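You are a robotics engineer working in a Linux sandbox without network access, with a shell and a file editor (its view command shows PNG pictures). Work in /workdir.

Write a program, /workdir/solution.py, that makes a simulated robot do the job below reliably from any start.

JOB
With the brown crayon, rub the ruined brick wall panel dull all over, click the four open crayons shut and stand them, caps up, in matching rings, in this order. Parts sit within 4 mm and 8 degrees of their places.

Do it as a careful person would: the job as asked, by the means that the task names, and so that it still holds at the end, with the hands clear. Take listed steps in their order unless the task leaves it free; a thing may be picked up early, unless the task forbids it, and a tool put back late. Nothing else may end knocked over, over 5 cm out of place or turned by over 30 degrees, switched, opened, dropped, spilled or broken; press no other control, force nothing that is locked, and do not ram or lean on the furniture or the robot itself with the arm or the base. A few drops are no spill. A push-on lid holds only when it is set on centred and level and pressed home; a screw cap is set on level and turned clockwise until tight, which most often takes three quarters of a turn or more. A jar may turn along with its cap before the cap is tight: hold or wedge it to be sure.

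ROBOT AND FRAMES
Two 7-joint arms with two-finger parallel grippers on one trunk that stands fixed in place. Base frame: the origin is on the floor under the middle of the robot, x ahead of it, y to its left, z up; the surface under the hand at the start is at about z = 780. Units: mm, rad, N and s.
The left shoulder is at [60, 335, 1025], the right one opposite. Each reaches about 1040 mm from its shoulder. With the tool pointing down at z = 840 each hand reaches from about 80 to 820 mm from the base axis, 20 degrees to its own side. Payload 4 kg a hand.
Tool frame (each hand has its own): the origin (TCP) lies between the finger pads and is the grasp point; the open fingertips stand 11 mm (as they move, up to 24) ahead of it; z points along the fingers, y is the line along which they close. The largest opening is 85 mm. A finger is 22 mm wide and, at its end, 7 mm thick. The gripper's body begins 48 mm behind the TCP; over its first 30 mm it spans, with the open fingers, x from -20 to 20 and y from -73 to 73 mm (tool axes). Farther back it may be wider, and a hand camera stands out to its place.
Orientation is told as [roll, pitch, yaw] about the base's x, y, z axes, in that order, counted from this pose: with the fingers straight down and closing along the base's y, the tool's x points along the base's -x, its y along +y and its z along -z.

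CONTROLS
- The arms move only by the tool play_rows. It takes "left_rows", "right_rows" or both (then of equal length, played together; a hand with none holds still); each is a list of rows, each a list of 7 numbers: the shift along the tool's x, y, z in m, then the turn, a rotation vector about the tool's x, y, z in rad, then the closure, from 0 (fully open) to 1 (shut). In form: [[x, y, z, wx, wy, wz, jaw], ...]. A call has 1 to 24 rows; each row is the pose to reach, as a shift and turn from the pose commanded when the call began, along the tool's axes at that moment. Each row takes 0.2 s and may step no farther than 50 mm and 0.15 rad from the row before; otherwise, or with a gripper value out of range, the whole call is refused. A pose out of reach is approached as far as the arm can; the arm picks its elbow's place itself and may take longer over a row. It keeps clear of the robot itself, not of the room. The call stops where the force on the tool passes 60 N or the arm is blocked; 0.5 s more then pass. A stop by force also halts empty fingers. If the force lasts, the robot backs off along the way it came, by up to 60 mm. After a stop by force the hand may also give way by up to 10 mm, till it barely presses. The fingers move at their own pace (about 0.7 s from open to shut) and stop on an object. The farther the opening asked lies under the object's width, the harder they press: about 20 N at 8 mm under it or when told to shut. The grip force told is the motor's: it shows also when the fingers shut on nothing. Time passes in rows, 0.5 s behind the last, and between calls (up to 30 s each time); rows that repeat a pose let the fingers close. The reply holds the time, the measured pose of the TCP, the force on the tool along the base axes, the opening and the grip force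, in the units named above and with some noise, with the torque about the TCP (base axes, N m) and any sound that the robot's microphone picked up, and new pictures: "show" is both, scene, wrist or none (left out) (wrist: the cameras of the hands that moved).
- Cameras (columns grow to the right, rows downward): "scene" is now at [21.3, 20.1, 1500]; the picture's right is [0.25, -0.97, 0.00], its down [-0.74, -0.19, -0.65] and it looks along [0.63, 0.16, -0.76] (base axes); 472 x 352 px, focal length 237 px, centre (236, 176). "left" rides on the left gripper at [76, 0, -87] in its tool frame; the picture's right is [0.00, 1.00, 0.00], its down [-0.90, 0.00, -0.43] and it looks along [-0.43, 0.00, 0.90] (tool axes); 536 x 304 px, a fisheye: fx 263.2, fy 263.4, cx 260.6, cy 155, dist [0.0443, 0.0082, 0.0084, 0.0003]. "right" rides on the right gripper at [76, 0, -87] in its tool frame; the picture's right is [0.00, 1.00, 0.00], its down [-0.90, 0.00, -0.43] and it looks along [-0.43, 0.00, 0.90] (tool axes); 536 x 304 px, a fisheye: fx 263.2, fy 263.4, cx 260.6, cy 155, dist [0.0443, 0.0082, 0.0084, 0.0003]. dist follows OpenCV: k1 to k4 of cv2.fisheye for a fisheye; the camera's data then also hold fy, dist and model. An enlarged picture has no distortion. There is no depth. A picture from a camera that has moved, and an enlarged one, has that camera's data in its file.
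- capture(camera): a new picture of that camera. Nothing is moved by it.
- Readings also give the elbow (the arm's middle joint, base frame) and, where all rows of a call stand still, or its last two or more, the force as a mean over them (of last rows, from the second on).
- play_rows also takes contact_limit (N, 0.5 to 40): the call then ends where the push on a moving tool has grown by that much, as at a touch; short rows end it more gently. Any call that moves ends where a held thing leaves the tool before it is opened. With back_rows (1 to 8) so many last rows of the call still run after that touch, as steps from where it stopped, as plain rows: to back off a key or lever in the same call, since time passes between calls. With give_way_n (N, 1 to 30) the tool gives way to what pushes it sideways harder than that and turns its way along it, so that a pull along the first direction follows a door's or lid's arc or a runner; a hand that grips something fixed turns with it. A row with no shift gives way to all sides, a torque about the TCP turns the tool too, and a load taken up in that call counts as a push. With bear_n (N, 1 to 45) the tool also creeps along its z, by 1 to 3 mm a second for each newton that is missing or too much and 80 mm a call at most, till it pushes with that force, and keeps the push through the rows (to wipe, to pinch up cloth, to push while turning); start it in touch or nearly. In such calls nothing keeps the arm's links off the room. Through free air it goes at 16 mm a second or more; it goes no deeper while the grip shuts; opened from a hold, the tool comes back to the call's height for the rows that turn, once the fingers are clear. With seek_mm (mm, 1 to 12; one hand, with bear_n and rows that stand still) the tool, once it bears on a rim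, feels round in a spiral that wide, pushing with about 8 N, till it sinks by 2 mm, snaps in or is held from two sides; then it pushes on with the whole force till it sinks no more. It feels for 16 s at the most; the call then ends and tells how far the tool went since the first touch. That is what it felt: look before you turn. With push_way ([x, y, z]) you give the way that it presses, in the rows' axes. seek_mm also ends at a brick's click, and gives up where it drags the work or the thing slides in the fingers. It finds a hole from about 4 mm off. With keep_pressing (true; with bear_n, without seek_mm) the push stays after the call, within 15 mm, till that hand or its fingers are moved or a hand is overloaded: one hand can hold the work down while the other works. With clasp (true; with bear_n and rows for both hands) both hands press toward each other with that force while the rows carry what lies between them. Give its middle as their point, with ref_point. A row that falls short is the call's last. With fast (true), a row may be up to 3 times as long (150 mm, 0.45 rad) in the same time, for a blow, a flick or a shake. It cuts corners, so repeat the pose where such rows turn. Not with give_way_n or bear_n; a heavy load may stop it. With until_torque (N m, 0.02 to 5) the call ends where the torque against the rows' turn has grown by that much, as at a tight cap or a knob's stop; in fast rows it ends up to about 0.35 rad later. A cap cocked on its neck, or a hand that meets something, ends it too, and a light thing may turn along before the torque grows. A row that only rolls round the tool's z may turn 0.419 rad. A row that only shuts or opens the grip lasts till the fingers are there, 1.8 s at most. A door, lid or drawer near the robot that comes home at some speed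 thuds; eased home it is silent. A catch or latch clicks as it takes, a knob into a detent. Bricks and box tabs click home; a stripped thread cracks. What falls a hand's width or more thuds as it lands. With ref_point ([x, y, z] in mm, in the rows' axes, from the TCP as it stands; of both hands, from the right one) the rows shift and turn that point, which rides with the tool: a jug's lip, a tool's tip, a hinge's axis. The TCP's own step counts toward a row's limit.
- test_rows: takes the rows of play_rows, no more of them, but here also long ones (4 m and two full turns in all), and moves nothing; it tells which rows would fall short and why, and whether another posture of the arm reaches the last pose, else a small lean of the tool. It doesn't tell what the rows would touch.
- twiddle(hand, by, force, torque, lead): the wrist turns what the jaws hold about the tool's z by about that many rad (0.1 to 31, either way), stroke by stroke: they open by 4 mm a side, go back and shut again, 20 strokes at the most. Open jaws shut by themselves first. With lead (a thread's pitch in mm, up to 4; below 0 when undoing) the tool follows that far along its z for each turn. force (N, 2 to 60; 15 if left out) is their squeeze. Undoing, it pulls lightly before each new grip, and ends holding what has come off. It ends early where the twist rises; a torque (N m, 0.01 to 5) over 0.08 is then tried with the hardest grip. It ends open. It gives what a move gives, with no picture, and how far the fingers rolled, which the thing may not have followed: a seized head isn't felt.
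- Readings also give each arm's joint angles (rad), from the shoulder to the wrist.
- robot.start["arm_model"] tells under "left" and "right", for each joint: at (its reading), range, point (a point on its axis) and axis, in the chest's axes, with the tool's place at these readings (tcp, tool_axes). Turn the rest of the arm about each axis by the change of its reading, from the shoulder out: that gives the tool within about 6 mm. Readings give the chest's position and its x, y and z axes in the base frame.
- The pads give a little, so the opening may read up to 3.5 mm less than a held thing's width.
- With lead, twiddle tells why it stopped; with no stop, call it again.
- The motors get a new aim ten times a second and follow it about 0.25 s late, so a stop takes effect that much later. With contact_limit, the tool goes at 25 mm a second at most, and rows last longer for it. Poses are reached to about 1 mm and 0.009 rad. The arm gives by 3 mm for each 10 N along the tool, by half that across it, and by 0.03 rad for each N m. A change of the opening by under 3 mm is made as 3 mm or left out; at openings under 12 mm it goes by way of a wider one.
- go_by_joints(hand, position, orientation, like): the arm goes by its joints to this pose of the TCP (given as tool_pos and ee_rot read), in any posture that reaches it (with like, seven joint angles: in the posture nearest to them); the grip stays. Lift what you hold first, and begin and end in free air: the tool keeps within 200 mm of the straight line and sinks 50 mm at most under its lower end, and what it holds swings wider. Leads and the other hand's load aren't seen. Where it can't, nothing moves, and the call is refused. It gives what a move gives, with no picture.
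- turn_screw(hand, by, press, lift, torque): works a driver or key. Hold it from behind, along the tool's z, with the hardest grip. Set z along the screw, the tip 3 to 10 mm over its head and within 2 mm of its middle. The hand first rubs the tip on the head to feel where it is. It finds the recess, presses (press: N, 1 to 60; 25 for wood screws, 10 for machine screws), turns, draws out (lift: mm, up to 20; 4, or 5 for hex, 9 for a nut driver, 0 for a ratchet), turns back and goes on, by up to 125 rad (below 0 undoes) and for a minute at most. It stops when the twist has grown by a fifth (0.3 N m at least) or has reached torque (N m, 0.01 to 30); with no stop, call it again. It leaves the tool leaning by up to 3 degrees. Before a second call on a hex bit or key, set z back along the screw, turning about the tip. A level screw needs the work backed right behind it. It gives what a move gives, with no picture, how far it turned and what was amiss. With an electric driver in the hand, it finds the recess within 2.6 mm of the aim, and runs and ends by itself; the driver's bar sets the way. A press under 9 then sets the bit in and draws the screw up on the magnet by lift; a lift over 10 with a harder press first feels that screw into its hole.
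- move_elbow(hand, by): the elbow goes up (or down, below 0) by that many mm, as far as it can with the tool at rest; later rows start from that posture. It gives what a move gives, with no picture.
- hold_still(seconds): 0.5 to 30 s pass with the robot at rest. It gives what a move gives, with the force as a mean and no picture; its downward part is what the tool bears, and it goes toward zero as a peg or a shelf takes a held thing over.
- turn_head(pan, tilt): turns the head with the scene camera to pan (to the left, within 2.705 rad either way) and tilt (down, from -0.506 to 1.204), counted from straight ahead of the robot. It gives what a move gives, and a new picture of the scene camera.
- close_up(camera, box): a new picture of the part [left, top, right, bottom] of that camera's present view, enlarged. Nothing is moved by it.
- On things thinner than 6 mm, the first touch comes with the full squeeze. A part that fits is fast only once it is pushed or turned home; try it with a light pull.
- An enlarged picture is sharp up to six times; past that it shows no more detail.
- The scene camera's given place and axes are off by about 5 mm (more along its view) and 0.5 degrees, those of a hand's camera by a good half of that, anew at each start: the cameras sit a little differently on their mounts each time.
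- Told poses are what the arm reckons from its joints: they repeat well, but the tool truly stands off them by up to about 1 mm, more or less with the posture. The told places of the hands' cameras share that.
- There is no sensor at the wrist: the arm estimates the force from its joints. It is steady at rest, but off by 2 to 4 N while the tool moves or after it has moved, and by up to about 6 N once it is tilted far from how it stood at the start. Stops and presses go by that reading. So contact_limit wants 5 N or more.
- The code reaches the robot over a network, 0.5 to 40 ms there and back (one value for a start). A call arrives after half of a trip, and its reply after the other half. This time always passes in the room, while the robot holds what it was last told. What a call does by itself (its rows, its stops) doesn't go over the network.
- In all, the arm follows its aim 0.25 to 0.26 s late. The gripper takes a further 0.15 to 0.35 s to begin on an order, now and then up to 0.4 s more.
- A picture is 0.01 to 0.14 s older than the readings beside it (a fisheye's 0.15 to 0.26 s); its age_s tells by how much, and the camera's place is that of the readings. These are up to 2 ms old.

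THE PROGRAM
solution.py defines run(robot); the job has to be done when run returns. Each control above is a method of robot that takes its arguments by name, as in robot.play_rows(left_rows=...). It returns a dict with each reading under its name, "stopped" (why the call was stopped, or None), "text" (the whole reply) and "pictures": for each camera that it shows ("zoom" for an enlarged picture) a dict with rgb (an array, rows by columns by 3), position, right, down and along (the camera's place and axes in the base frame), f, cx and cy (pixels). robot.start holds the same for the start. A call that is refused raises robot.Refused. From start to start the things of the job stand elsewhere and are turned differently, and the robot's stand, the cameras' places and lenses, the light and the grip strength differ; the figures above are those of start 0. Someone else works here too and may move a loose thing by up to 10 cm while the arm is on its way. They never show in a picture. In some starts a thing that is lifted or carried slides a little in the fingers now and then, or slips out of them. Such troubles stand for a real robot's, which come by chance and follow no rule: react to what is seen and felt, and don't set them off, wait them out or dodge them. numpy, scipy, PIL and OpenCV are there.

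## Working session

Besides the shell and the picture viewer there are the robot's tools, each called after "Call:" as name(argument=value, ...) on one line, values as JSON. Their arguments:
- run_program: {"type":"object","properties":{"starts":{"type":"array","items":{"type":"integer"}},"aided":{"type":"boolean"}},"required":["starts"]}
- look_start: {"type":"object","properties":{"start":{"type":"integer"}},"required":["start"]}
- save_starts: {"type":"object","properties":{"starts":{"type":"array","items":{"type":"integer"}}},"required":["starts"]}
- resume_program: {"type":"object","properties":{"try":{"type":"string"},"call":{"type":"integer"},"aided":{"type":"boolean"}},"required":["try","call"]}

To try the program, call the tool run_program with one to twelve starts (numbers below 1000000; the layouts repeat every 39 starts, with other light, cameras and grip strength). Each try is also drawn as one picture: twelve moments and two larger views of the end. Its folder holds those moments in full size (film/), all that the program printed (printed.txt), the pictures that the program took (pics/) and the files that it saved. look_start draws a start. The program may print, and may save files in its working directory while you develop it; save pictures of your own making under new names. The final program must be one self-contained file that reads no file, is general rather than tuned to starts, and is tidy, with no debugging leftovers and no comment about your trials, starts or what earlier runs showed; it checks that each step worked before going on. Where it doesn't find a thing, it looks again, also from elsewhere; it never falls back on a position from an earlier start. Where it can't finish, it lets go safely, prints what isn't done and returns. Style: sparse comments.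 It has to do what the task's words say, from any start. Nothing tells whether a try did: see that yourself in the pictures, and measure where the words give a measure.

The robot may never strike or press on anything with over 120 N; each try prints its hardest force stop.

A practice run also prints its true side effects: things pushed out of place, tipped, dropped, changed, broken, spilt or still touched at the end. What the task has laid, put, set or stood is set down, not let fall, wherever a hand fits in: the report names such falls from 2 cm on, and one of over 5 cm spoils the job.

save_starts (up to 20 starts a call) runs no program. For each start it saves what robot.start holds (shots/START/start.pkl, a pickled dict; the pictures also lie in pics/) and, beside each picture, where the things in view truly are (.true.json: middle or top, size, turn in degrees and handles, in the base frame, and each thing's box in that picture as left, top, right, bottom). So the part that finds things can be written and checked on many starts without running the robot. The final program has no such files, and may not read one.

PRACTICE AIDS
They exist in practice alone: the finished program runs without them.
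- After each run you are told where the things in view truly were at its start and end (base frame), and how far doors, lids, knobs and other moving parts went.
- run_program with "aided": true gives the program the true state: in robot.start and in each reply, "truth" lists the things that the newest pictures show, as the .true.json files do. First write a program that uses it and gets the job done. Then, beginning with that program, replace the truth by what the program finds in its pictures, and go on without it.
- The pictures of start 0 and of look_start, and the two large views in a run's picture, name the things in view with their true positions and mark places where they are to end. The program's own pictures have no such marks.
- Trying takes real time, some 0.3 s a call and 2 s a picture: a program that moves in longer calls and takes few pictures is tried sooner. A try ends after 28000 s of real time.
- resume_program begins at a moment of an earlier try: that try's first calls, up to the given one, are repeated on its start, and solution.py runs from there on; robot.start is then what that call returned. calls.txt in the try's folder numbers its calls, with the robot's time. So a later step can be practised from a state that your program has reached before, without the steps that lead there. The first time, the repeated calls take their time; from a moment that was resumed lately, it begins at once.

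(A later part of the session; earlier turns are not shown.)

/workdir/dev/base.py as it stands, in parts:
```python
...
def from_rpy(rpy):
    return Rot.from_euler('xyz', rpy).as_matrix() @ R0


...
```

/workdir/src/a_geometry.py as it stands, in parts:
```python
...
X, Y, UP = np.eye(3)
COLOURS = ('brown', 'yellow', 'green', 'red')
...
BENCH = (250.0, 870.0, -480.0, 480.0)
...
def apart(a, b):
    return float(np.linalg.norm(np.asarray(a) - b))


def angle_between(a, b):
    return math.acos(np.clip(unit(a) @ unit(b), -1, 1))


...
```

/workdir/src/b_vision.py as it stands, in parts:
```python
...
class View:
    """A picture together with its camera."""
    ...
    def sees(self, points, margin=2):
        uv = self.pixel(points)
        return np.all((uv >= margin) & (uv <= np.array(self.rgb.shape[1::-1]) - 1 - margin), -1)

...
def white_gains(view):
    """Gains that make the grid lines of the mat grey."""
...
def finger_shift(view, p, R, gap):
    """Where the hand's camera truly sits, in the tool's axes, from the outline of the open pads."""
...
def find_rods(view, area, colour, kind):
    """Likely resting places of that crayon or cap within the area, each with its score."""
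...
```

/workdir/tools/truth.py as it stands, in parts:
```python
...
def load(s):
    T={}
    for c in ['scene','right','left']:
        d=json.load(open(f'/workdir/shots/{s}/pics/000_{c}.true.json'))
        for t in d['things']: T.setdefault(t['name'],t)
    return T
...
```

```bash
cd /workdir; cat src/e_job.py; cat dev/log.py; cat build.sh
```

```text
# ---------------------------------------------------------------- the job

@dataclass
class Grip:
    """Take a rod at its place s, with that end (1: tip, -1: knob) ahead and the hand slanted or rolled."""
    s: float
    slant: float = 0.0
    ahead: int = 1
    roll: float = 0.0

    def pose(self, rod, hand):
        outward = bearing(rod.centre - hand.shoulder)
        if rod.upright:
            axis = np.array([0.64, 0.0, 0.768])
            held = replace(rod, centre=14.0 * UP + 8.2 * axis, axis=axis)
            return held.hand_pose(0.0, rod.centre, rod.axis, level(outward + hand.side * (0.35 + self.roll)))
        sin, cos = math.sin(self.slant), math.cos(self.slant)
        lowest = np.array([-11.0 if self.slant else 0.0, 0.0, FINGERTIP])
        axis = self.ahead * np.array([cos, 0.0, sin])
        held = replace(rod, centre=lowest + 6.0 * np.array([sin, 0.0, -cos]) - self.s * axis, axis=axis)
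        across = np.cross(UP, rod.axis)
        across *= np.sign(across @ level(outward))
        return held.hand_pose(0.0, rod.centre, rod.axis, math.tan(self.roll) * across - UP)


RUBBING_GRIP = Grip(17.0, math.radians(45))
CAPPING_GRIP = Grip(0.0)
CAP_GRIP = Grip(-8.0)
STANDING_GRIP = Grip(14.0, math.radians(45), -1)
MOVING_GRIPS = [Grip(0.0, 0.0, ahead, roll) for roll in (0.0, 0.1, 0.17, 0.24, 0.32, 0.42) for ahead in (1, -1)]
MEETING = np.array([370.0, -70.0, 835.0])
SURE = 0.55


def around(point, reach):
    return point[0] - reach, point[0] + reach, point[1] - reach, point[1] + reach


def cross_of(point, reach):
    return point + reach * np.array([X, -X, Y, -Y])


def best_of(found):
    score, thing = max(found, key=lambda t: t[0], default=(0.0, None))
    return thing if score > SURE else None


class Job:
    def __init__(self, robot):
        self.robot, self.readings = robot, robot.start
        self.left, self.right = self.hands = Hand(self, 'left'), Hand(self, 'right')
        self.places, self.doubted = {}, set()
        self.table_views, self.blocked = [], []
        self.strokes = {hand: 0 for hand in self.hands}
        self.rubbed, self.shut, self.stood = set(), set(), set()

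    def call(self, control, **arguments):
        try:
            reply = getattr(self.robot, control)(**arguments)
        except self.robot.Refused as refusal:
            raise Trouble(f'{control} was refused: {refusal}') from None
        if 'left_tool_pos' in reply:
            self.readings = reply
        return reply

    def other(self, hand):
        return self.left if hand is self.right else self.right

    def rods(self):
        return [thing for thing in self.places.values() if isinstance(thing, Rod)]

    def check_holds(self):
        for hand in self.hands:
            if hand.held and hand.gap < 9:
                rod, hand.held = hand.rod, None
                self.places[rod.name] = replace(rod, centre=flat(rod.centre) + MAT * UP, axis=level(bearing(rod.axis)))
                self.doubted.add(rod.name)
                raise Trouble(f'the {rod.name} slipped out of the fingers')

    def obstacles(self):
        """(place, radius, top) of whatever may stand higher than a lying crayon."""
        tall = [(rod.centre, CAP_HALF, MAT + 2 * CAP_HALF) for rod in self.rods() if rod.kind == 'cap']
        stand = self.places.get('stand')
        if stand:
            tall.append((stand.centre, 70.0, STAND_TOP))
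            tall += [(stand.rings[colour], RADIUS, STAND_TOP + 100) for colour in self.stood]
        return tall

    # ------------------------------------------------------------ finding things

    def finder(self, name):
        """A function that finds this thing in a view, and how far the thing reaches from its centre."""
        if name in ('panel', 'stand'):
            return (find_panel, 115) if name == 'panel' else (find_stand, 80)
        colour, part = name.split()
        kind = 'cap' if part == 'cap' else 'shut' if colour in self.shut else 'open'

        def find(view, area):
            return [(score, rod) for score, rod in find_rods(view, area, colour, kind) if not self.taken(rod)]

        return find, 45 if kind == 'cap' else 95

    def taken(self, rod):
        """Whether that place is filled by the stand or, for a cap, by its crayon."""
        stand, crayon = self.places.get('stand'), self.places.get(rod.colour + ' crayon')
        if stand and apart(rod.centre[:2], stand.centre[:2]) < 55:
            return True
        return rod.kind == 'cap' and crayon and crayon.name not in self.doubted and rod.distance(crayon) < 8

    def look_down(self, hand, x, y):
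        self.other(hand).rest()
        hand.jaw = 0.0
        p = np.array([x, y, 1070.0])
        hand.travel(p, pointing_down(hand.side * max(0.0, hand.side * bearing(p - hand.shoulder) + 0.3)))
        hand.move(hand.pos)
        return hand.view()

    def spot(self, name, hand, wide):
        """Take candidates from a wide view and judge each in an enlarged one."""
        find, size = self.finder(name)
        hint = self.places.get(name) or self.places.get('panel')
        found = [(score - (0.001 * max(0.0, apart(thing.centre, hint.centre) - 220) if hint else 0), thing)
                 for score, thing in find(wide, BENCH)]
        tried = []
        for score, guess in sorted(found, key=lambda t: -t[0]):
            steep = angle_between(wide.eye - guess.centre, UP) < 0.72
            if score > 0.15 and steep and len(tried) < 3 and all(apart(guess.centre, place) > 30 for place in tried):
                tried.append(guess.centre)
                thing = best_of(find(hand.view(cross_of(guess.centre, size), 0), around(guess.centre, size)))
                if thing:
                    self.places[name] = thing
                    self.doubted.discard(name)
                    return

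    def unknown(self, names):
        return [name for name in names if name not in self.places or name in self.doubted]

    def search(self, names):
        """Look from one high viewpoint after another until these things are found."""
        lookouts = [(self.left, 620, 130), (self.right, 680, -170), (self.left, 670, 10), (self.right, 540, -40),
                    (self.left, 400, 110), (self.right, 400, -110), (self.left, 560, 300), (self.right, 480, -280)]
        if names[0] in self.places:
            lookouts.sort(key=lambda t: apart(t[1:], self.places[names[0]].centre[:2]))
        for hand, x, y in lookouts:
            if self.unknown(names) and not hand.held:
                wide = self.look_down(hand, x, y)
                for name in self.unknown(names):
                    self.spot(name, hand, wide)

    def where(self, name):
        self.search([name])
        if self.unknown([name]):
            raise Trouble(f'the {name} is not to be seen')
        return self.places[name]

    def look_again(self, hand, name):
        """A near look at a thing from where the hand is. Tells whether it has kept its place."""
        old = self.places[name]
        find, size = self.finder(name)
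        new = best_of(find(hand.view(cross_of(old.centre, size), 0), around(old.centre, size)))
        new = new or best_of(find(hand.view(), around(old.centre, 170)))
        if not new:
            self.doubted.add(name)
            raise Trouble(f'the {name} is no longer where it was')
        self.places[name] = new
        return apart(new.centre, old.centre) < 12 and not (isinstance(new, Rod) and new.axis @ old.axis < 0.96)

    def survey(self):
        for hand in self.hands:
            hand.unwind()
        for hand in self.hands:
            self.other(hand).rest()
            hand.calibrate()
            view = self.look_down(hand, 400, 110 * hand.side)
            hand.gains = white_gains(view)
            self.table_views.append(view)
        self.search(['stand', 'panel'] + [f'{colour} {part}' for part in ('crayon', 'cap') for colour in COLOURS])
        self.where('stand')

    # ------------------------------------------------------------ taking and laying down

    def first_grip(self, hand, rod, grips):
        self.other(hand).rest()
        for grip in grips:
            p, R = grip.pose(rod, hand)
            if hand.reaches(hand.hover(rod.points().mean(0), R), (p, R), (p - 8 * UP, R)):
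                return grip
        return None

    def take(self, hand, name, grips):
        """Pick the thing up with the first of these grips that is in reach; False if none is."""
        for _ in range(4):
            rod = self.where(name)
            grip = self.first_grip(hand, rod, grips)
            if not grip:
                return False
            hand.jaw = 0.0
            hand.travel(*hand.hover(rod.points().mean(0), grip.pose(rod, hand)[1]))
            hand.move(hand.pos)
            if self.look_again(hand, name):
                self.close_on(hand, self.places[name], grip)
                return True
        raise Trouble(f'the {name} does not lie still')

    def close_on(self, hand, rod, grip):
        p, R = grip.pose(rod, hand)
        back = -30 * R[:, 2] if rod.upright else 20 * UP
        hand.set_gap(36 if rod.upright else 30)
        hand.move(p + back, R)
        hand.settle(p + back, R, 1.0)
        if rod.upright:
            hand.feel(p, R)
        else:
            hand.feel(p - 9 * UP, R)
            if grip.roll:
                hand.set_gap(20)
                hand.feel(p - 9 * UP, R)
            hand.move(hand.pos + 1.0 * UP)
        if apart(hand.pos, p) < 10:
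            hand.set_gap(0)
        if not 11 < hand.gap < 18:
            hand.set_gap(max(hand.gap, 30))
            hand.move(hand.pos + 2 * back)
            raise Trouble(f'the fingers did not get round the {rod.name}')
        p, R = hand.pose
        held = rod.carried(R.T, -R.T @ p)
        hand.held = replace(held, centre=held.centre * [1, 0, 1], axis=unit(held.axis * [1, 0, 1]))
        del self.places[rod.name]
        hand.move(p + 25 * UP, step=12.0)

    def free_place(self, rod, wish, axis):
        """The nearest place to wish on bare table, with room for the fingers."""
        along, across = np.meshgrid(np.arange(rod.span[0] - 12, rod.span[1] + 13, 4), np.arange(-28, 29, 4))
        patch = along.reshape(-1, 1) * axis + across.reshape(-1, 1) * np.cross(UP, axis)
        grid = itertools.product(range(330, 431, 10), range(-300, 371, 10))
        for x, y in sorted(grid, key=lambda t: math.hypot(2 * (t[0] - wish[0]), t[1] - wish[1])):
            place = replace(rod, centre=np.array([x, y, TABLE + RADIUS]), axis=axis)
            if (all(place.distance(other) > 44 for other in self.rods() + self.blocked)
                    and any(view.bare(patch + [x, y, TABLE]) for view in self.table_views)):
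                return place
        raise Trouble('there is no free place on the table')

    def lay(self, hand, wish, heading):
        """Lay what the hand holds on the table near wish, its axis along heading or as near to it as can be."""
        self.other(hand).rest()
        for change in (0.0, 0.6, -0.6, 1.3, -1.3, math.pi):
            place = self.free_place(hand.held, wish, level(heading + change))
            p, R = hand.held.hand_pose(0.0, place.centre, place.axis, -UP)
            if hand.reaches((p + 28 * UP, R), (p - 8 * UP, R)):
                break
        hand.travel(p + 28 * UP, R)
        hand.inspect()
        p, R = hand.held.hand_pose(0.0, place.centre, place.axis, -UP)
        p[2] = max(p[2], TABLE + FINGERTIP * -R[2, 2] + 11 * abs(R[2, 0]))
        hand.move(p + 12 * UP, R)
        touch = hand.feel(p - 14 * UP, R)
        if not touch['stopped'] or hand.pos[2] > p[2] + 9:
            self.blocked.append(place)
            hand.move(p + 30 * UP)
            raise Trouble(f'the {place.name} did not come to lie on the table')
        hand.move(hand.pos + 0.8 * UP)
        self.places[place.name], hand.held = place, None
        hand.set_gap(20)
        hand.set_gap(34)
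        hand.move(hand.pos + 45 * UP)

    def grips_like(self, grip, rod):
        return [replace(grip, roll=roll) for roll in ((0.0, 0.5, 1.0) if rod.upright else (0.0,))]

    def bring_within_reach(self, hand, name, grip):
        """If the hand cannot take the thing like that, have either hand lay it in front of the robot."""
        rod = self.where(name)
        if self.first_grip(hand, rod, self.grips_like(grip, rod)):
            return
        for helper in sorted(self.hands, key=lambda h: apart(h.shoulder, rod.centre)):
            if not helper.held and self.take(helper, name, MOVING_GRIPS):
                self.lay(helper, (370, 50 if hand is self.left else -130), math.pi * (grip.ahead > 0))
                return
        raise Trouble(f'the {name} is out of reach')

    def fetch(self, hand, name, grip):
        for _ in range(3):
            self.bring_within_reach(hand, name, grip)
            if self.take(hand, name, self.grips_like(grip, self.places[name])):
                return
        raise Trouble(f'the {name} is out of reach')

    # ------------------------------------------------------------ rubbing

    def hold_panel(self, hand):
        """Press the shut fingers on this hand's end of the panel."""
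        for _ in range(4):
            panel = self.where('panel')
            self.other(hand).rest()
            inward = -hand.side * level(panel.angle)
            point = panel.at(hand.side * (panel.half[0] - 12), 0.0)
            for lean in (0.15, 0.45, 0.8):
                fingers = unit(0.55 * inward + lean * level(panel.angle - math.pi / 2) - 0.83 * UP)
                R = frame(np.cross(np.cross(fingers, UP), fingers), fingers)
                hover = hand.hover(panel.centre, R, 250)
                if hand.reaches(hover, (point - R @ [-11, 0, FINGERTIP], R)):
                    break
            hand.jaw = 0.0
            hand.travel(*hover)
            hand.move(hand.pos)
            if not self.look_again(hand, 'panel'):
                continue
            panel = self.places['panel']
            p = panel.at(hand.side * (panel.half[0] - 12), 0.0) - R @ [-11, 0, FINGERTIP]
            hand.set_gap(0)
            hand.travel(p + 14 * UP, R)
            if hand.feel(p - 10 * UP, R)['stopped'] and abs(hand.pos[2] - p[2]) < 4.5:
                hand.bear([hand.pose] * 5, 15.0, keep_pressing=True)
                if self.panel_stays(hand):
                    return
            hand.lift(45)
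        raise Trouble('the panel could not be held down')

    def panel_stays(self, holder):
        old = self.places['panel']
        score, new = fit_panel(holder.view(), old)
        if score > 0.35:
            self.places['panel'] = new
        return score > 0.35 and apart(new.centre, old.centre) < 8

    def lanes(self, hand):
        """The strokes over this hand's half of the panel, as (u, v) points: twice over, there and back."""
        length, width = (half - 4.5 for half in self.places['panel'].half)
        vs = np.linspace(-width, width, round(2 * width / 3) + 1)
        us = hand.side * np.linspace(-4.0, length, 8)
        return [[(u, v) for u in us[::-1 if k % 2 else 1]] for k, v in enumerate([*vs, *vs[::-1]])]

    def rub(self, hand):
        holder = self.other(hand)
        self.fetch(hand, 'brown crayon', RUBBING_GRIP)
        self.hold_panel(holder)
        lanes = self.lanes(hand)

        def pose(u, v, fingers, lift=0.0):
            return hand.held.hand_pose(hand.held.span[1], self.places['panel'].at(u, v) + lift * UP, -UP, fingers)

        ways = [level(self.places['panel'].angle - math.pi / 2 + hand.side * a) for a in (0.15, 0.45, -0.15, 0.8)]
        corners = [lanes[k][end] for k in (0, len(lanes) // 2) for end in (0, -1)]
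        fingers = next((way for way in ways if hand.reaches(*(pose(*corner, way, 10) for corner in corners))), None)
        if fingers is None:
            raise Trouble('the panel is out of reach')
        hand.travel(*pose(*lanes[self.strokes[hand]][0], fingers, 28))
        setbacks = 0
        while self.strokes[hand] < len(lanes):
            batch = lanes[self.strokes[hand]:self.strokes[hand] + 18]
            if not hand.inspect() or self.held_badly(hand) or setbacks > 3:
                raise Trouble('the brown crayon does not sit well in the fingers')
            hand.move(*pose(*batch[0][0], fingers, 10))
            p, R = pose(*batch[0][0], fingers)
            if not hand.feel(p - 9 * UP, R)['stopped']:
                raise Trouble('the crayon did not meet the panel')
            height, done = hand.pos[2], 0
            for k in range(0, len(batch), 3):
                path = [pose(u, v, fingers) for lane in batch[k:k + 3] for u, v in lane]
                hand.bear([(flat(p) + hand.pos[2] * UP, R) for p, R in path], 5.5)
                if abs(hand.pos[2] - height) > 3:
                    setbacks += 1
                    break
                done += len(batch[k:k + 3])
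            hand.lift(20)
            if not self.panel_stays(holder):
                raise Trouble('the panel has moved')
            self.strokes[hand] += done
        self.rubbed.add(hand)
        holder.lift(45)
        self.lay(hand, (370, 50), math.pi)

    def held_badly(self, hand):
        slant = math.atan2(abs(hand.held.axis[2]), abs(hand.held.axis[0]))
        return abs(slant - RUBBING_GRIP.slant) > 0.2 or hand.held.at(hand.held.span[1])[2] < 40

    # ------------------------------------------------------------ capping

    def meeting_pose(self, hand, distance):
        """Crayon and cap face each other along y, their ends that far from the meeting point."""
        roll = math.radians(50 if hand is self.left else -20)
        return hand.held.hand_pose(hand.held.span[1], MEETING + hand.side * distance * Y, -hand.side * Y,
                                   -UP * math.cos(roll) - X * math.sin(roll))

    def inspect_both(self, search):
        crayon, cap = self.left.rod, self.right.rod
        points = np.vstack([crayon.at(np.array([10.0, crayon.span[1]])), cap.at(np.array([0.0, CAP_HALF]))])
        views = [hand.view(points, 22 if search else 12) for hand in self.hands]
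        if not (self.left.inspect(views, search) and self.right.inspect(views[::-1], search)):
            raise Trouble('crayon and cap are not seen as they should be in the fingers')

    def cap_pose(self, s):
        """The right hand's pose that has the cap's mouth at place s of the crayon."""
        crayon = self.left.rod
        return self.right.held.hand_pose(CAP_HALF, crayon.at(s), -crayon.axis, self.right.rot[:, 2])

    def mouth(self):
        crayon = self.left.rod
        return (self.right.rod.at(CAP_HALF) - crayon.centre) @ crayon.axis

    def cap(self, colour):
        left, right = self.hands
        self.bring_within_reach(left, colour + ' crayon', CAPPING_GRIP)
        self.fetch(right, colour + ' cap', CAP_GRIP)
        self.fetch(left, colour + ' crayon', CAPPING_GRIP)
        tip = left.held.span[1]
        left.travel(*self.meeting_pose(left, 0))
        right.travel(*self.meeting_pose(right, 70))
        right.move(*self.meeting_pose(right, 30))
        self.inspect_both(True)
        if (PAD_MIDDLE - left.held.centre) @ left.held.axis > 20 or (PAD_MIDDLE - right.held.centre) @ right.held.axis > 8:
            raise Trouble('too little of the crayon or cap stands out of the fingers')
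        left.move(*self.meeting_pose(left, 0))
        for _ in range(3):
            right.settle(*self.cap_pose(tip + 7))
            self.inspect_both(False)
            right.settle(*self.cap_pose(tip + 3), 0.3)
            if self.push_cap_home():
                break
            right.move(*self.cap_pose(tip + 12), 8.0)
        else:
            raise Trouble(f'the {colour} cap did not click')
        self.shut.add(colour)
        left.held, right.held = replace(left.held, kind='shut'), None
        right.set_gap(34)
        right.move(right.pos - 50 * right.rot[:, 2] - 20 * Y)
        self.lay(left, (370, 240), math.pi / 4)

    def push_cap_home(self):
        right = self.right
        for s in (46.0, SHOULDER - 2):
            if right.feel(*self.cap_pose(s), 6.0)['stopped']:
                break
        if self.mouth() > SHOULDER + 9:
            return False
        unloaded, axis = self.left.pos, right.rod.axis
        for limit in (13.0, 19.0, 26.0):
            clicked = bool(right.feel(right.pos + 28 * axis, right.rot, limit).get('heard'))
            right.move(right.pos - 2 * ((self.left.pos - unloaded) @ axis) * axis, step=4.0)
            if clicked:
                return True
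        return False

    # ------------------------------------------------------------ standing

    def look_at_stand(self):
        hand = self.left
        for _ in range(3):
            stand = self.where('stand')
            self.right.rest()
            hand.jaw = 0.0
            hand.travel(*hand.hover(stand.centre, pointing_down(0.3), 250))
            hand.move(hand.pos)
            if self.look_again(hand, 'stand'):
                return

    def stand_up(self, colour):
        hand = self.left
        self.fetch(hand, colour + ' crayon', STANDING_GRIP)
        ring = self.places['stand'].rings[colour]

        def pose(lift, fingers):
            return hand.held.hand_pose(KNOB_END, ring + lift * UP, UP, fingers)

        ways = [level(a) for a in (0.1, 0.35, -0.15)]
        fingers = next((way for way in ways if hand.reaches(pose(25, way), pose(-45, way))), None)
        if fingers is None:
            raise Trouble('the stand is out of reach')
        hand.travel(*pose(25, fingers))
        for _ in range(3):
            for search in (True, False):
                view = hand.view(np.vstack([cross_of(ring, 17), hand.rod.at(np.array([KNOB_END, 20.0]))]), 14)
                score, ring = fit_ring(view, ring, colour)
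                if not hand.inspect([view], search) or score < 0.4:
                    raise Trouble(f'the {colour} crayon and its ring are not seen as they should be')
                hand.settle(*pose(9, fingers))
            hand.settle(*pose(3, fingers))
            hand.feel(*pose(-52, fingers))
            if hand.rod.at(KNOB_END)[2] < STAND_TOP - 25:
                break
            hand.move(*pose(14, fingers))
        else:
            raise Trouble(f'the {colour} crayon did not go into its ring')
        hand.move(hand.pos + 0.8 * UP)
        hand.held = None
        self.stood.add(colour)
        hand.set_gap(19)
        hand.set_gap(28)
        hand.move(hand.pos - 50 * hand.rot[:, 2] - 30 * fingers, step=12.0)

    # ------------------------------------------------------------ the whole

    def let_go(self):
        """Back both hands off and lay down whatever they hold."""
        for hand in self.hands:
            hand.lift(35)
        for hand in self.hands:
            if hand.held:
                self.lay(hand, (370, 50 if hand is self.left else -130), math.pi)

    def attempt(self, step, done):
        for _ in range(6):
            if done():
                return True
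            try:
                if self.left.held or self.right.held:
                    self.let_go()
                step()
            except Trouble as trouble:
                print(f'Trouble: {trouble}.')
        return done()

    def work(self):
        steps = [('looking round', self.survey, lambda: 'stand' in self.places)]
        steps += [(f'rubbing the {h.name} half of the panel', lambda h=h: self.rub(h), lambda h=h: h in self.rubbed)
                  for h in (self.right, self.left)]
        steps += [(f'capping the {c} crayon', lambda c=c: self.cap(c), lambda c=c: c in self.shut) for c in COLOURS]
        for _, step, done in steps:
            if not self.attempt(step, done):
                return
        self.look_at_stand()
        for c in sorted(COLOURS, key=lambda c: -self.places['stand'].rings[c] @ level(0.1)):
            if not self.attempt(lambda: self.stand_up(c), lambda: c in self.stood):
                return
        self.left.rest()


def run(robot):
    Job(robot).work()


# ================= development logging
import pickle, time, traceback
np.set_printoptions(precision=1, suppress=True, linewidth=200)
LOG = []
TRUE = {}
NAMES = {'panel': 'ruined brick wall panel', 'stand': 'crayon stand'}
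def tname(n): return NAMES.get(n, n.replace(' cap', ' crayon cap'))
def say(job, *a): print(f"[{job.ncall} {job.readings['clock']:.0f}s]", *a)
_call = Job.call
def call(self, control, **kw):
    self.ncall = getattr(self, 'ncall', 0) + 1
    r = _call(self, control, **kw)
    for t in r.get('truth') or []: TRUE[t['name']] = t
    if r.get('heard'): say(self, 'heard', r['heard'])
    if r.get('stopped') and 'contact_limit' not in kw: say(self, 'STOP', r['stopped'])
    if control == 'test_rows' and 'every row is in reach' not in r['text'].lower(): say(self, 'noreach', r['text'][:150].replace('\n', ' '))
    return r
Job.call = call
def rod_err(rod, R=np.eye(3)):
    t = TRUE.get(tname(rod.name))
    if not t: return ''
    k = TRUE.get(rod.colour + ' crayon twist knob') if rod.kind != 'cap' else None
    return f"err {R.T @ (rod.centre - t['centre'])}" + (f" axerr {R.T @ (rod.axis - k['axis']) * 57}" if k else f" tilt {t['tilt']}/{math.degrees(math.acos(abs(rod.axis[2]))):.0f} yaw {t['yaw']}")
def wrap(cls, name, after=None, before=None):
    f = getattr(cls, name)
    def g(self, *a, **k):
        if before: before(self, *a, **k)
        r = f(self, *a, **k)
        if after: after(self, r, *a, **k)
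        return r
    setattr(cls, name, g)
def thing_err(job, name, hand):
    th = job.places.get(name); t = TRUE.get(tname(name))
    if th is None or name in job.doubted: return 'NOT FOUND'
    if isinstance(th, Rod): return f"{th.centre} {'UP' if th.upright else round(math.degrees(bearing(th.axis)))} " + rod_err(th, hand.rot)
    return f"{th.centre} " + (f"{math.degrees(th.angle):.1f}" if name == 'panel' else '') + (f" err {(th.centre - t['centre'])[:2]}" if t else '')
wrap(Job, 'spot', lambda j, r, name, hand, w: say(j, 'spot', hand.name, name, thing_err(j, name, hand)))
wrap(Job, 'look_again', lambda j, r, hand, name: say(j, 'look', hand.name, name, r, thing_err(j, name, hand)))
wrap(Job, 'panel_stays', lambda j, r, hand: say(j, 'stays', r, thing_err(j, 'panel', hand)))
wrap(Job, 'close_on', lambda j, r, hand, rod, grip: say(j, 'took', hand.name, rod.name, 'roll', grip.roll, 'gap', hand.gap, hand.reading('gripper_force'), hand.held.centre, hand.held.axis * 10, 'q', hand.reading('joint angles')))
wrap(Hand, 'calibrate', lambda h, r: say(h.job, 'calib', h.name, h.camera_shift, 'q', h.reading('joint angles')))
wrap(Hand, 'feel', lambda h, r, p, R, *a: say(h.job, '  feel', h.name, bool(r['stopped']), 'short', h.pos - p, 'F', h.reading('ft_force'), f"mouth {h.job.mouth():.1f} FL {h.job.left.reading('ft_force')}" if h.job.left.held and h.job.right.held else ''))
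for n in ('rub', 'cap', 'stand_up', 'let_go', 'lay'):
    wrap(Job, n, before=lambda j, *a, n=n: say(j, '==', n, getattr(a[0], 'name', a[0]) if a else ''))
_fit_held = fit_held
def fit_held(held, p, R, views, search=True):
    score, new = _fit_held(held, p, R, views, search)
    rod = new.carried(R, p)
    print(f"   held {held.name} n{len(views)} sc {score:.2f} d {new.centre - held.centre} da {(new.axis - held.axis) * 57}", rod_err(rod, R))
    if KEEP: LOG.append(('held', held.__dict__, p, R, [(v.data, v.eye, JOB.left.gains, JOB.right.gains) for v in views], search, dict(TRUE)))
    return score, new
_fit_ring = fit_ring
def fit_ring(view, centre, colour):
    score, new = _fit_ring(view, centre, colour)
    print(f"   ring {colour} sc {score:.2f} {new} d {new - centre}")
    return score, new
_Trouble = Trouble.__init__
KEEP = True
def run(robot):
    global JOB
    JOB = Job(robot); JOB.ncall = 0
    try:
        JOB.work()
    except Exception:
        traceback.print_exc(file=__import__('sys').stdout)
    say(JOB, 'END', [h.name for h in JOB.rubbed], JOB.shut, JOB.stood)
    if KEEP: pickle.dump(LOG, open('log.pkl', 'wb'))
#!/bin/bash
# usage: build.sh [extra files...]
cd /workdir && cat src/a_geometry.py src/b_vision.py src/c_things.py src/d_hand.py src/e_job.py "$@" > solution.py && python3 -c "import ast;ast.parse(open('solution.py').read())" && wc -l solution.py
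```

```bash
cd /workdir; ls runs | tail -12; cut -c1-200 runs/017_start4/printed.txt | head -60; ls runs/017_start4/pics | head -80; cat tools/util.py tools/mont.py
```

```text
013_start3
014_start3
015_start0
015_start17
015_start2
015_start20
015_start23
015_start33
015_start5
015_start8
016_start4
017_start4
[4 14s] calib left [-1.9 -1.7 -1.1] q [ 0.3  0.3 -0.4  2.2  0.2  0.7  2.2]
[10 28s] calib right [ 2.2  0.4 -3. ] q [ 0.3  0.3 -0.4  2.2  0.2  0.7  2.2]
[18 43s] spot left stand [661.2  93.8 834. ]  err [ 1.2 -1.2]
[19 43s] spot left panel [ 664.4 -147.7  793. ] 75.9 err [ 1.4 -2.7]
[20 43s] spot left brown crayon NOT FOUND
[20 43s] spot left yellow crayon NOT FOUND
[21 43s] spot left green crayon [500.5  63.8 793.5] -90 err [-0.5 -1.2  0.5] axerr [ 0. -0. -0.]
[22 43s] spot left red crayon [555.5  64.2 793.5] -90 err [-0.5 -0.7  0.5] axerr [-0.2  0.   0. ]
[24 43s] spot left brown cap NOT FOUND
[25 43s] spot left yellow cap NOT FOUND
[26 43s] spot left green cap [516.  -61.2 793.5] -90 err [-1.  -1.2  0.5] tilt 90/90 yaw 90.0
[27 43s] spot left red cap [630.8 -11.2 793.5] -89 err [-0.8 -1.2  0.5] tilt 90/90 yaw 90.0
[31 68s] spot right brown crayon NOT FOUND
[32 68s] spot right yellow crayon [ 773.8 -269.5  793.5] -90 err [1.3 0.4 0.5] axerr [ 0.2 -0.   0. ]
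[34 68s] spot right brown cap NOT FOUND
[34 68s] spot right yellow cap NOT FOUND
Trouble: the left hand did not get there: it fell short.
[36 83s] == rub right
[40 87s] spot left brown crayon NOT FOUND
[44 102s] spot right brown crayon NOT FOUND
Trouble: the left hand did not get there: it fell short.
[46 113s] == rub right
[50 117s] spot left brown crayon NOT FOUND
[55 131s] spot right brown crayon NOT FOUND
Trouble: the left hand did not get there: it fell short.
[57 144s] == rub right
[60 148s] spot left brown crayon NOT FOUND
[64 160s] spot right brown crayon NOT FOUND
Trouble: the left hand did not get there: it fell short.
[66 172s] == rub right
[70 176s] spot left brown crayon NOT FOUND
[75 190s] spot right brown crayon NOT FOUND
Trouble: the left hand did not get there: it fell short.
[77 203s] == rub right
[80 207s] spot left brown crayon NOT FOUND
[84 219s] spot right brown crayon NOT FOUND
Trouble: the left hand did not get there: it fell short.
[86 230s] == rub right
[90 235s] spot left brown crayon NOT FOUND
[94 249s] spot right brown crayon NOT FOUND
Trouble: the left hand did not get there: it fell short.
[96 260s] END [] set() set()
000_left.json
000_left.png
000_right.json
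000_right.png
000_scene.json
000_scene.png
006_zoom.json
006_zoom.png
009_left.json
009_left.png
013_zoom.json
013_zoom.png
017_right.json
017_right.png
023_left.json
023_left.png
024_zoom.json
024_zoom.png
025_zoom.json
025_zoom.png
026_zoom.json
026_zoom.png
027_zoom.json
027_zoom.png
029_zoom.json
029_zoom.png
030_zoom.json
030_zoom.png
031_zoom.json
031_zoom.png
032_zoom.json
032_zoom.png
033_zoom.json
033_zoom.png
035_zoom.json
035_zoom.png
041_right.json
041_right.png
042_zoom.json
042_zoom.png
043_zoom.json
043_zoom.png
044_zoom.json
044_zoom.png
052_left.json
052_left.png
053_zoom.json
053_zoom.png
059_right.json
059_right.png
066_left.json
066_left.png
067_zoom.json
067_zoom.png
072_right.json
072_right.png
073_zoom.json
073_zoom.png
080_left.json
080_left.png
085_right.json
085_right.png
091_left.json
091_left.png
092_zoom.json
092_zoom.png
098_right.json
098_right.png
099_zoom.json
099_zoom.png
105_left.json
105_left.png
110_right.json
110_right.png
116_left.json
116_left.png
117_zoom.json
117_zoom.png
122_right.json
122_right.png
import json,cv2,numpy as np,sys
sys.path.insert(0,'/workdir/dev')
def loadpic(f):
    d=json.load(open(f[:-4]+'.json'))
    d={k:(np.array(v) if isinstance(v,list) else v) for k,v in d.items()}
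    d['rgb']=cv2.imread(f)[:,:,::-1].copy()
    return d
def save(f,rgb): cv2.imwrite(f,np.clip(rgb,0,255).astype(np.uint8)[:,:,::-1])
import sys,cv2,numpy as np
out=sys.argv[1]; cols=int(sys.argv[2]); sc=float(sys.argv[3]); fs=sys.argv[4:]
ims=[cv2.imread(f) for f in fs]
ims=[cv2.resize(i,None,fx=sc,fy=sc,interpolation=cv2.INTER_CUBIC if sc>1 else cv2.INTER_AREA) for i in ims]
H=max(i.shape[0] for i in ims);W=max(i.shape[1] for i in ims)
rows=(len(ims)+cols-1)//cols
M=np.zeros((H*rows,W*cols,3),np.uint8)
for k,i in enumerate(ims):
    y,x=k//cols*H,k%cols*W
    M[y:y+i.shape[0],x:x+i.shape[1]]=i
    cv2.putText(M,fs[k].split('/')[-1][:-4],(x+3,y+14),0,0.45,(0,255,255),1)
cv2.imwrite(out,M)
```

```bash
cd /workdir; cat tools/ev1.py; echo ------; cat tools/ev3.py; python3 -c "
import pickle
d=pickle.load(open('runs/015_start0/data.pkl','rb'))
print(type(d), len(d))
for e in d:
    print({k:(type(v).__name__ if not isinstance(v,(str,int,float)) else v) for k,v in e.items()} if isinstance(e,dict) else type(e))
" | cut -c1-250 | head -40
```

```text
import sys,pickle,time
sys.path[:0]=['/workdir/tools','/workdir/dev']
src=''.join(open('/workdir/src/'+f).read() for f in ('a_geometry.py','b_vision.py'))
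exec(src)
from base import from_rpy
np.set_printoptions(precision=2,suppress=True,linewidth=170)
for s in (0,2,5,8,17,20,23,33):
    D=pickle.load(open(f'/workdir/runs/015_start{s}/data.pkl','rb'))
    sh={}
    for d in D:
        R=from_rpy(d['rpy']);h=d['hand']
        T={t['name']:t for t in d['truth']}
        if d['tag']=='fingers_zoom':
            t0=time.time();sh[h],q=finger_shift(View(d['pic']),d['pos'],R,d['gap']); print(s,h,'shift',sh[h],round(q,2),round(time.time()-t0,2))
        n=d['tag']
        if n in T and ('crayon' in n) and 'stand' not in n:
            v=View(d['pic'],R@sh[h]); c=np.array(T[n]['centre']); t0=time.time()
            sc,r=find_rod(v,n.split()[0],'cap' if 'cap' in n else 'open',(c[0]-90,c[0]+90,c[1]-90,c[1]+90))
            print('    ',n,round(sc,2),r and R.T@(r.centre-c),r and round(math.degrees(bearing(r.axis)),1),r and r.upright,round(groove_side(v,r),2) if r and 'cap' in n and not r.upright else '',round(time.time()-t0,2))
------
import sys,pickle,time
sys.path[:0]=['/workdir/tools','/workdir/dev']
exec(''.join(open('/workdir/src/'+f).read() for f in ('a_geometry.py','b_vision.py','c_things.py')))
from base import from_rpy
np.set_printoptions(precision=1,suppress=True,linewidth=170)
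AREA=(250,920,-450,450)
for s in (0,2,5,8,17,20,23,33):
    D=pickle.load(open(f'/workdir/runs/015_start{s}/data.pkl','rb'))
    sh={};T={}
    for d in D:
        T.update({t['name']:t for t in d['truth']})
    for d in D:
        R=from_rpy(d['rpy']);h=d['hand'];n=d['tag']
        if n=='fingers_zoom':
            sh[h],q=finger_shift(View(d['pic']),d['pos'],R,d['gap'])
        if h not in sh or (s==8 and h=='right'): continue
        v=View(d['pic'],R@sh[h]); t0=time.time(); out=[]
        if n in('survey','ruined brick wall panel'):
            sc,p=find_panel(v,AREA); out.append(f"panel {sc:.2f} {p and (p.centre-T['ruined brick wall panel']['centre'])[:2]} {p and math.degrees(p.angle):.1f}")
        if n in('survey','crayon stand'):
            sc,p=find_rings(v,AREA); out.append(f"rings {sc:.2f} {p and (p['green']-T['crayon stand']['centre'])[:2]}{p and (p['red']-T['crayon stand']['centre'])[:2]}")
        if n=='survey':
            for c in COLOURS:
                for k in('open','cap'):
                    sc,r=find_rod(v,c,k,AREA); nm=c+' crayon'+(' cap' if k=='cap' else '')
                    e=apart(r.centre,T[nm]['centre']) if r else -1
                    out.append(f"{c[0]}{k[0]} {sc:.2f}/{e:.0f}"+('U' if r and r.upright else ''))
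        if out: print(s,h[0],n[:6],' '.join(out),round(time.time()-t0,1))
<class 'list'> 17
{'tag': 'fingers', 'hand': 'left', 'pic': 'dict', 'truth': 'list', 'pos': 'ndarray', 'rpy': 'list', 'gap': 85.2}
{'tag': 'fingers_zoom', 'hand': 'left', 'pic': 'dict', 'truth': 'list', 'pos': 'ndarray', 'rpy': 'list', 'gap': 85.2}
{'tag': 'survey', 'hand': 'left', 'pic': 'dict', 'truth': 'list', 'pos': 'ndarray', 'rpy': 'list', 'gap': 85.2}
{'tag': 'survey_zoom', 'hand': 'left', 'pic': 'dict', 'truth': 'list', 'pos': 'ndarray', 'rpy': 'list', 'gap': 85.2}
{'tag': 'green crayon', 'hand': 'left', 'pic': 'dict', 'truth': 'list', 'pos': 'ndarray', 'rpy': 'list', 'gap': 85.2}
{'tag': 'green crayon cap', 'hand': 'left', 'pic': 'dict', 'truth': 'list', 'pos': 'ndarray', 'rpy': 'list', 'gap': 85.2}
{'tag': 'red crayon cap', 'hand': 'left', 'pic': 'dict', 'truth': 'list', 'pos': 'ndarray', 'rpy': 'list', 'gap': 85.2}
{'tag': 'ruined brick wall panel', 'hand': 'left', 'pic': 'dict', 'truth': 'list', 'pos': 'ndarray', 'rpy': 'list', 'gap': 85.2}
{'tag': 'crayon stand', 'hand': 'left', 'pic': 'dict', 'truth': 'list', 'pos': 'ndarray', 'rpy': 'list', 'gap': 85.2}
{'tag': 'fingers', 'hand': 'right', 'pic': 'dict', 'truth': 'list', 'pos': 'ndarray', 'rpy': 'list', 'gap': 85.2}
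{'tag': 'fingers_zoom', 'hand': 'right', 'pic': 'dict', 'truth': 'list', 'pos': 'ndarray', 'rpy': 'list', 'gap': 85.2}
{'tag': 'survey', 'hand': 'right', 'pic': 'dict', 'truth': 'list', 'pos': 'ndarray', 'rpy': 'list', 'gap': 85.2}
{'tag': 'survey_zoom', 'hand': 'right', 'pic': 'dict', 'truth': 'list', 'pos': 'ndarray', 'rpy': 'list', 'gap': 85.2}
{'tag': 'brown crayon', 'hand': 'right', 'pic': 'dict', 'truth': 'list', 'pos': 'ndarray', 'rpy': 'list', 'gap': 85.2}
{'tag': 'brown crayon cap', 'hand': 'right', 'pic': 'dict', 'truth': 'list', 'pos': 'ndarray', 'rpy': 'list', 'gap': 85.2}
{'tag': 'yellow crayon cap', 'hand': 'right', 'pic': 'dict', 'truth': 'list', 'pos': 'ndarray', 'rpy': 'list', 'gap': 85.2}
{'tag': 'yellow crayon', 'hand': 'right', 'pic': 'dict', 'truth': 'list', 'pos': 'ndarray', 'rpy': 'list', 'gap': 85.2}
```

```bash
cd /workdir; python3 tools/mont.py /tmp/m.png 2 1.5 runs/017_start4/pics/{023_left,041_right}.png; python3 tools/mont.py /tmp/m2.png 4 0.7 runs/017_start4/pics/{026,027,031,032,042,043,044,033}_zoom.png; cat runs/017_start4/pics/042_zoom.json | head -c 700
```

```text
{"position": [604.6, -166.5, 1157.6], "right": [0.046, 0.9989, 0.0025], "down": [0.9021, -0.0426, 0.4297], "along": [0.4292, -0.0176, -0.903], "f": 1125.0, "cx": 542.6, "cy": 291.4, "age_s": 0.206}
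```

View /tmp/m.png

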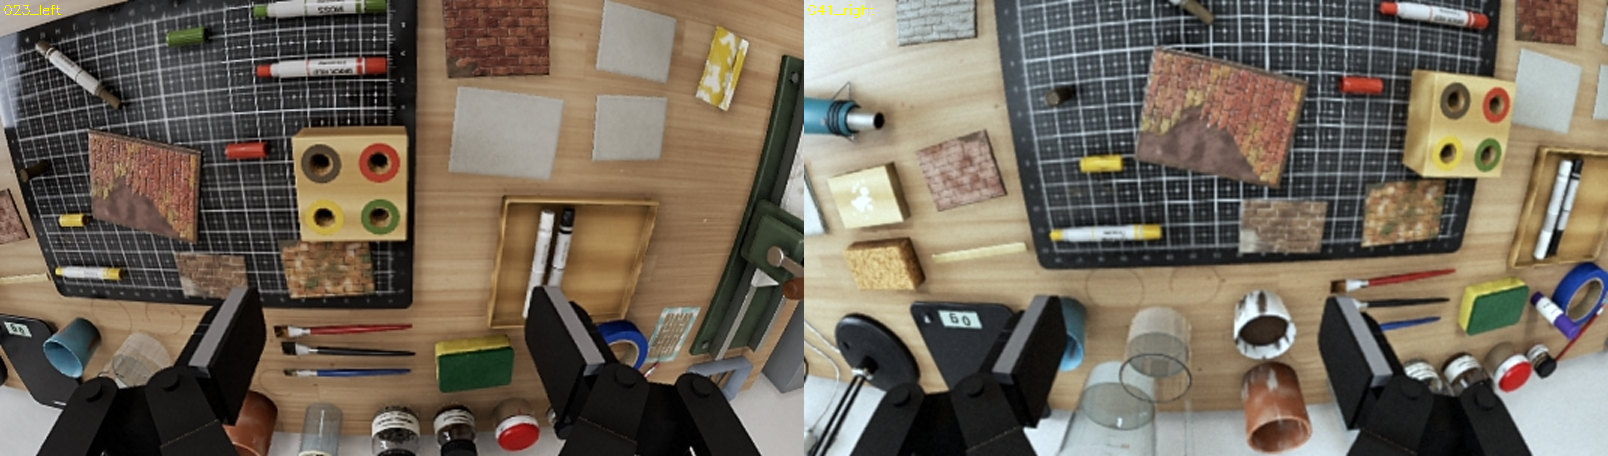

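View /tmp/m2.png

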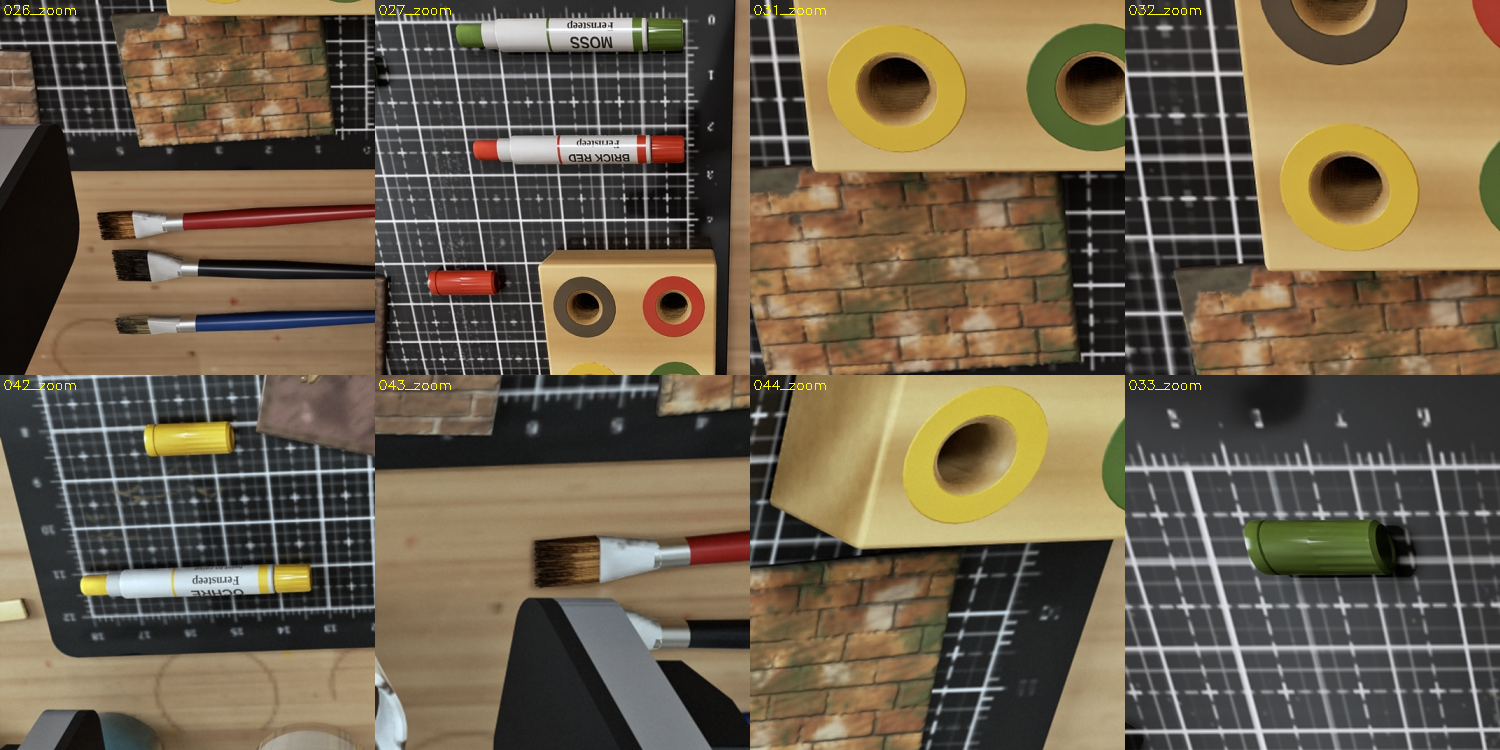

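```bash
cd /workdir; cat > tools/ev4.py <<'EOF'
import sys,pickle,time
sys.path[:0]=['/workdir/tools','/workdir/dev']
exec(''.join(open('/workdir/src/'+f).read() for f in ('a_geometry.py','b_vision.py','c_things.py')))
from base import from_rpy
np.set_printoptions(precision=1,suppress=True,linewidth=170)
for s in (0,2,5,8,17,20,23,33):
    D=pickle.load(open(f'/workdir/runs/015_start{s}/data.pkl','rb'))
    sh={};T={};G={}
    for d in D:
        T.update({t['name']:t for t in d['truth']})
        if d['tag']=='survey': G[d['hand']]=white_gains(View(d['pic']))
    for d in D:
        R=from_rpy(d['rpy']);h=d['hand'];n=d['tag']
        if n=='fingers_zoom':
            sh[h],q=finger_shift(View(d['pic']),d['pos'],R,d['gap'])
        if h not in sh or (s==8 and h=='right'): continue
        v=View(d['pic'],R@sh[h],G[h]); t0=time.time(); out=[]
        todo=[]
        if n=='survey': todo=[(c,k,BENCH) for c in COLOURS for k in ('open','cap')]
        elif 'crayon' in n and 'stand' not in n:
            c=T[n]['centre']; todo=[(n.split()[0],'cap' if 'cap' in n else 'open',(c[0]-90,c[0]+90,c[1]-90,c[1]+90))]
        for c,k,A in todo:
            nm=c+' crayon'+(' cap' if k=='cap' else '')
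            tc=np.array(T[nm]['centre'])
            if not v.sees(tc,10) or angle_between(v.eye-tc,UP)>0.8: continue
            f=sorted(find_rods(v,A,c,k),key=lambda t:-t[0])
            good=[sc for sc,r in f if apart(r.centre,tc)<12]
            bad=[sc for sc,r in f if apart(r.centre,tc)>=12 and apart(r.centre[:2],np.array(T['crayon stand']['centre'])[:2])>55]
            out.append(f"{c[0]}{k[0]} {max(good,default=-1):.2f}/{max(bad,default=-1):.2f}")
        if out: print(s,h[0],n[:6] if n=='survey' else '   ',' | '.join(out),round(time.time()-t0,1), end='\n' if n=='survey' else ' ')
    print()
EOF
python3 tools/ev4.py
```

```text
0 l survey bo -1.00/0.27 | bc 0.69/0.57 | yo 0.24/0.15 | yc 0.71/0.39 | go 0.60/0.13 | gc 0.80/0.46 | ro 0.63/0.21 | rc 0.71/0.44 8.3
0 l     go 0.83/-1.00 0.4 0 l     gc 0.98/0.48 0.3 0 l     rc 0.95/0.31 0.2 0 r survey bo -1.00/0.28 | bc -1.00/0.56 | yo 0.37/0.17 | yc 0.45/0.45 | go 0.48/0.17 | gc 0.81/0.41 | ro 0.38/0.22 | rc 0.64/0.42 8.4
0 r     bo 0.72/0.15 1.0 0 r     bc 0.89/0.62 0.2 0 r     yc 0.90/0.44 0.4 0 r     yo 0.87/0.21 0.5 
2 l survey bo 0.40/0.27 | go 0.64/0.20 | gc 0.76/0.60 | ro 0.55/0.20 | rc 0.57/0.65 4.9
2 l     go 0.74/-1.00 0.5 2 l     gc 0.98/0.48 0.2 2 l     rc 0.93/0.40 0.2 2 r survey bo 0.41/0.28 | bc 0.72/0.75 | yc -1.00/0.37 | go 0.64/0.22 | gc 0.70/0.59 | ro 0.50/0.20 | rc 0.59/0.50 6.9
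2 r     bo 0.36/0.21 0.9 2 r     bc 0.88/0.58 0.3 2 r     yc 0.31/0.45 0.3 2 r     yo 0.69/0.14 0.6 
5 l survey bo 0.49/0.21 | bc -1.00/0.45 | yc 0.59/0.44 | go 0.55/0.15 | gc 0.71/0.66 | ro 0.57/0.14 | rc 0.54/0.59 6.5
5 l     go 0.85/-1.00 0.3 5 l     gc 0.98/0.45 0.2 5 l     rc 0.96/0.46 0.2 5 r survey bo 0.52/0.30 | bc 0.68/0.65 | yo 0.16/0.17 | yc 0.63/0.31 | go 0.60/0.15 | gc 0.71/0.60 | ro 0.48/0.17 | rc 0.49/0.55 8.1
5 r     bo 0.35/0.15 1.0 5 r     bc 0.90/0.62 0.2 5 r     yc 0.30/0.45 0.3 5 r     yo 0.84/0.24 0.8 
8 l survey bo -1.00/0.28 | bc 0.58/0.55 | yo 0.25/0.13 | yc 0.71/0.41 | go 0.61/0.12 | gc 0.80/0.54 | ro 0.62/0.20 | rc 0.63/0.41 7.8
8 l     go 0.84/-1.00 0.4 8 l     gc 0.96/0.46 0.2 8 l     rc 0.93/0.44 0.3 
17 l survey bo 0.40/0.29 | go 0.72/0.22 | gc 0.78/0.61 | ro 0.62/0.13 | rc 0.64/0.60 5.5
17 l     go 0.79/-1.00 0.4 17 l     gc 0.95/0.46 0.2 17 l     rc 0.94/0.48 0.1 17 r survey bo 0.46/0.30 | bc -1.00/0.48 | yc 0.52/0.34 | go 0.68/0.13 | gc 0.72/0.53 | ro 0.61/0.17 | rc 0.55/0.59 7.1
17 r     bo 0.31/0.21 0.8 17 r     bc 0.88/0.60 0.3 17 r     yc 0.38/0.45 0.4 17 r     yo 0.79/0.21 0.6 
20 l survey bo 0.45/0.28 | bc 0.61/0.61 | yo 0.15/0.12 | yc 0.68/0.51 | go 0.70/0.19 | gc 0.68/0.64 | ro 0.68/0.15 | rc 0.64/0.62 8.0
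20 l     go 0.79/-1.00 0.4 20 l     gc 0.97/0.47 0.2 20 l     rc 0.94/0.38 0.2 20 r survey bo -1.00/0.26 | bc 0.71/0.53 | yo 0.38/0.17 | yc 0.65/0.42 | go 0.48/0.16 | gc 0.85/0.49 | ro 0.51/0.22 | rc 0.55/0.41 8.0
20 r     bo 0.85/0.15 1.1 20 r     bc 0.89/0.62 0.3 20 r     yc 0.89/0.45 0.4 20 r     yo 0.88/0.19 0.6 
23 l survey bo 0.42/0.22 | bc 0.44/0.45 | yc 0.72/0.41 | go 0.64/0.11 | gc 0.71/0.61 | ro 0.56/0.16 | rc 0.60/0.57 6.1
23 l     go 0.82/-1.00 0.4 23 l     gc 0.96/0.45 0.2 23 l     rc 0.95/0.38 0.2 23 r survey bo 0.59/0.32 | bc 0.72/0.67 | yo 0.45/0.18 | yc 0.71/0.38 | go 0.55/0.11 | gc 0.82/0.51 | ro 0.45/0.20 | rc 0.56/0.49 8.3
23 r     bo 0.33/0.19 1.0 23 r     bc 0.86/0.62 0.3 23 r     yc 0.93/0.42 0.3 23 r     yo 0.54/0.16 0.6 
33 l survey bo 0.45/0.26 | bc 0.66/0.67 | yo -1.00/0.19 | yc 0.66/0.41 | go 0.54/0.20 | gc 0.53/0.68 | ro 0.63/0.17 | rc 0.58/0.60 7.9
33 l     go 0.87/-1.00 0.4 33 l     gc 0.96/0.39 0.3 33 l     rc 0.94/0.38 0.2 33 r survey bo 0.57/0.36 | bc 0.72/0.59 | yo 0.32/0.27 | yc -1.00/0.36 | go 0.40/0.17 | gc 0.80/0.52 | ro 0.39/0.23 | rc 0.56/0.46 8.0
33 r     bo 0.36/0.21 1.0 33 r     bc 0.85/0.62 0.3 33 r     yc 0.88/0.45 0.3 33 r     yo 0.82/0.18 0.5 
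```

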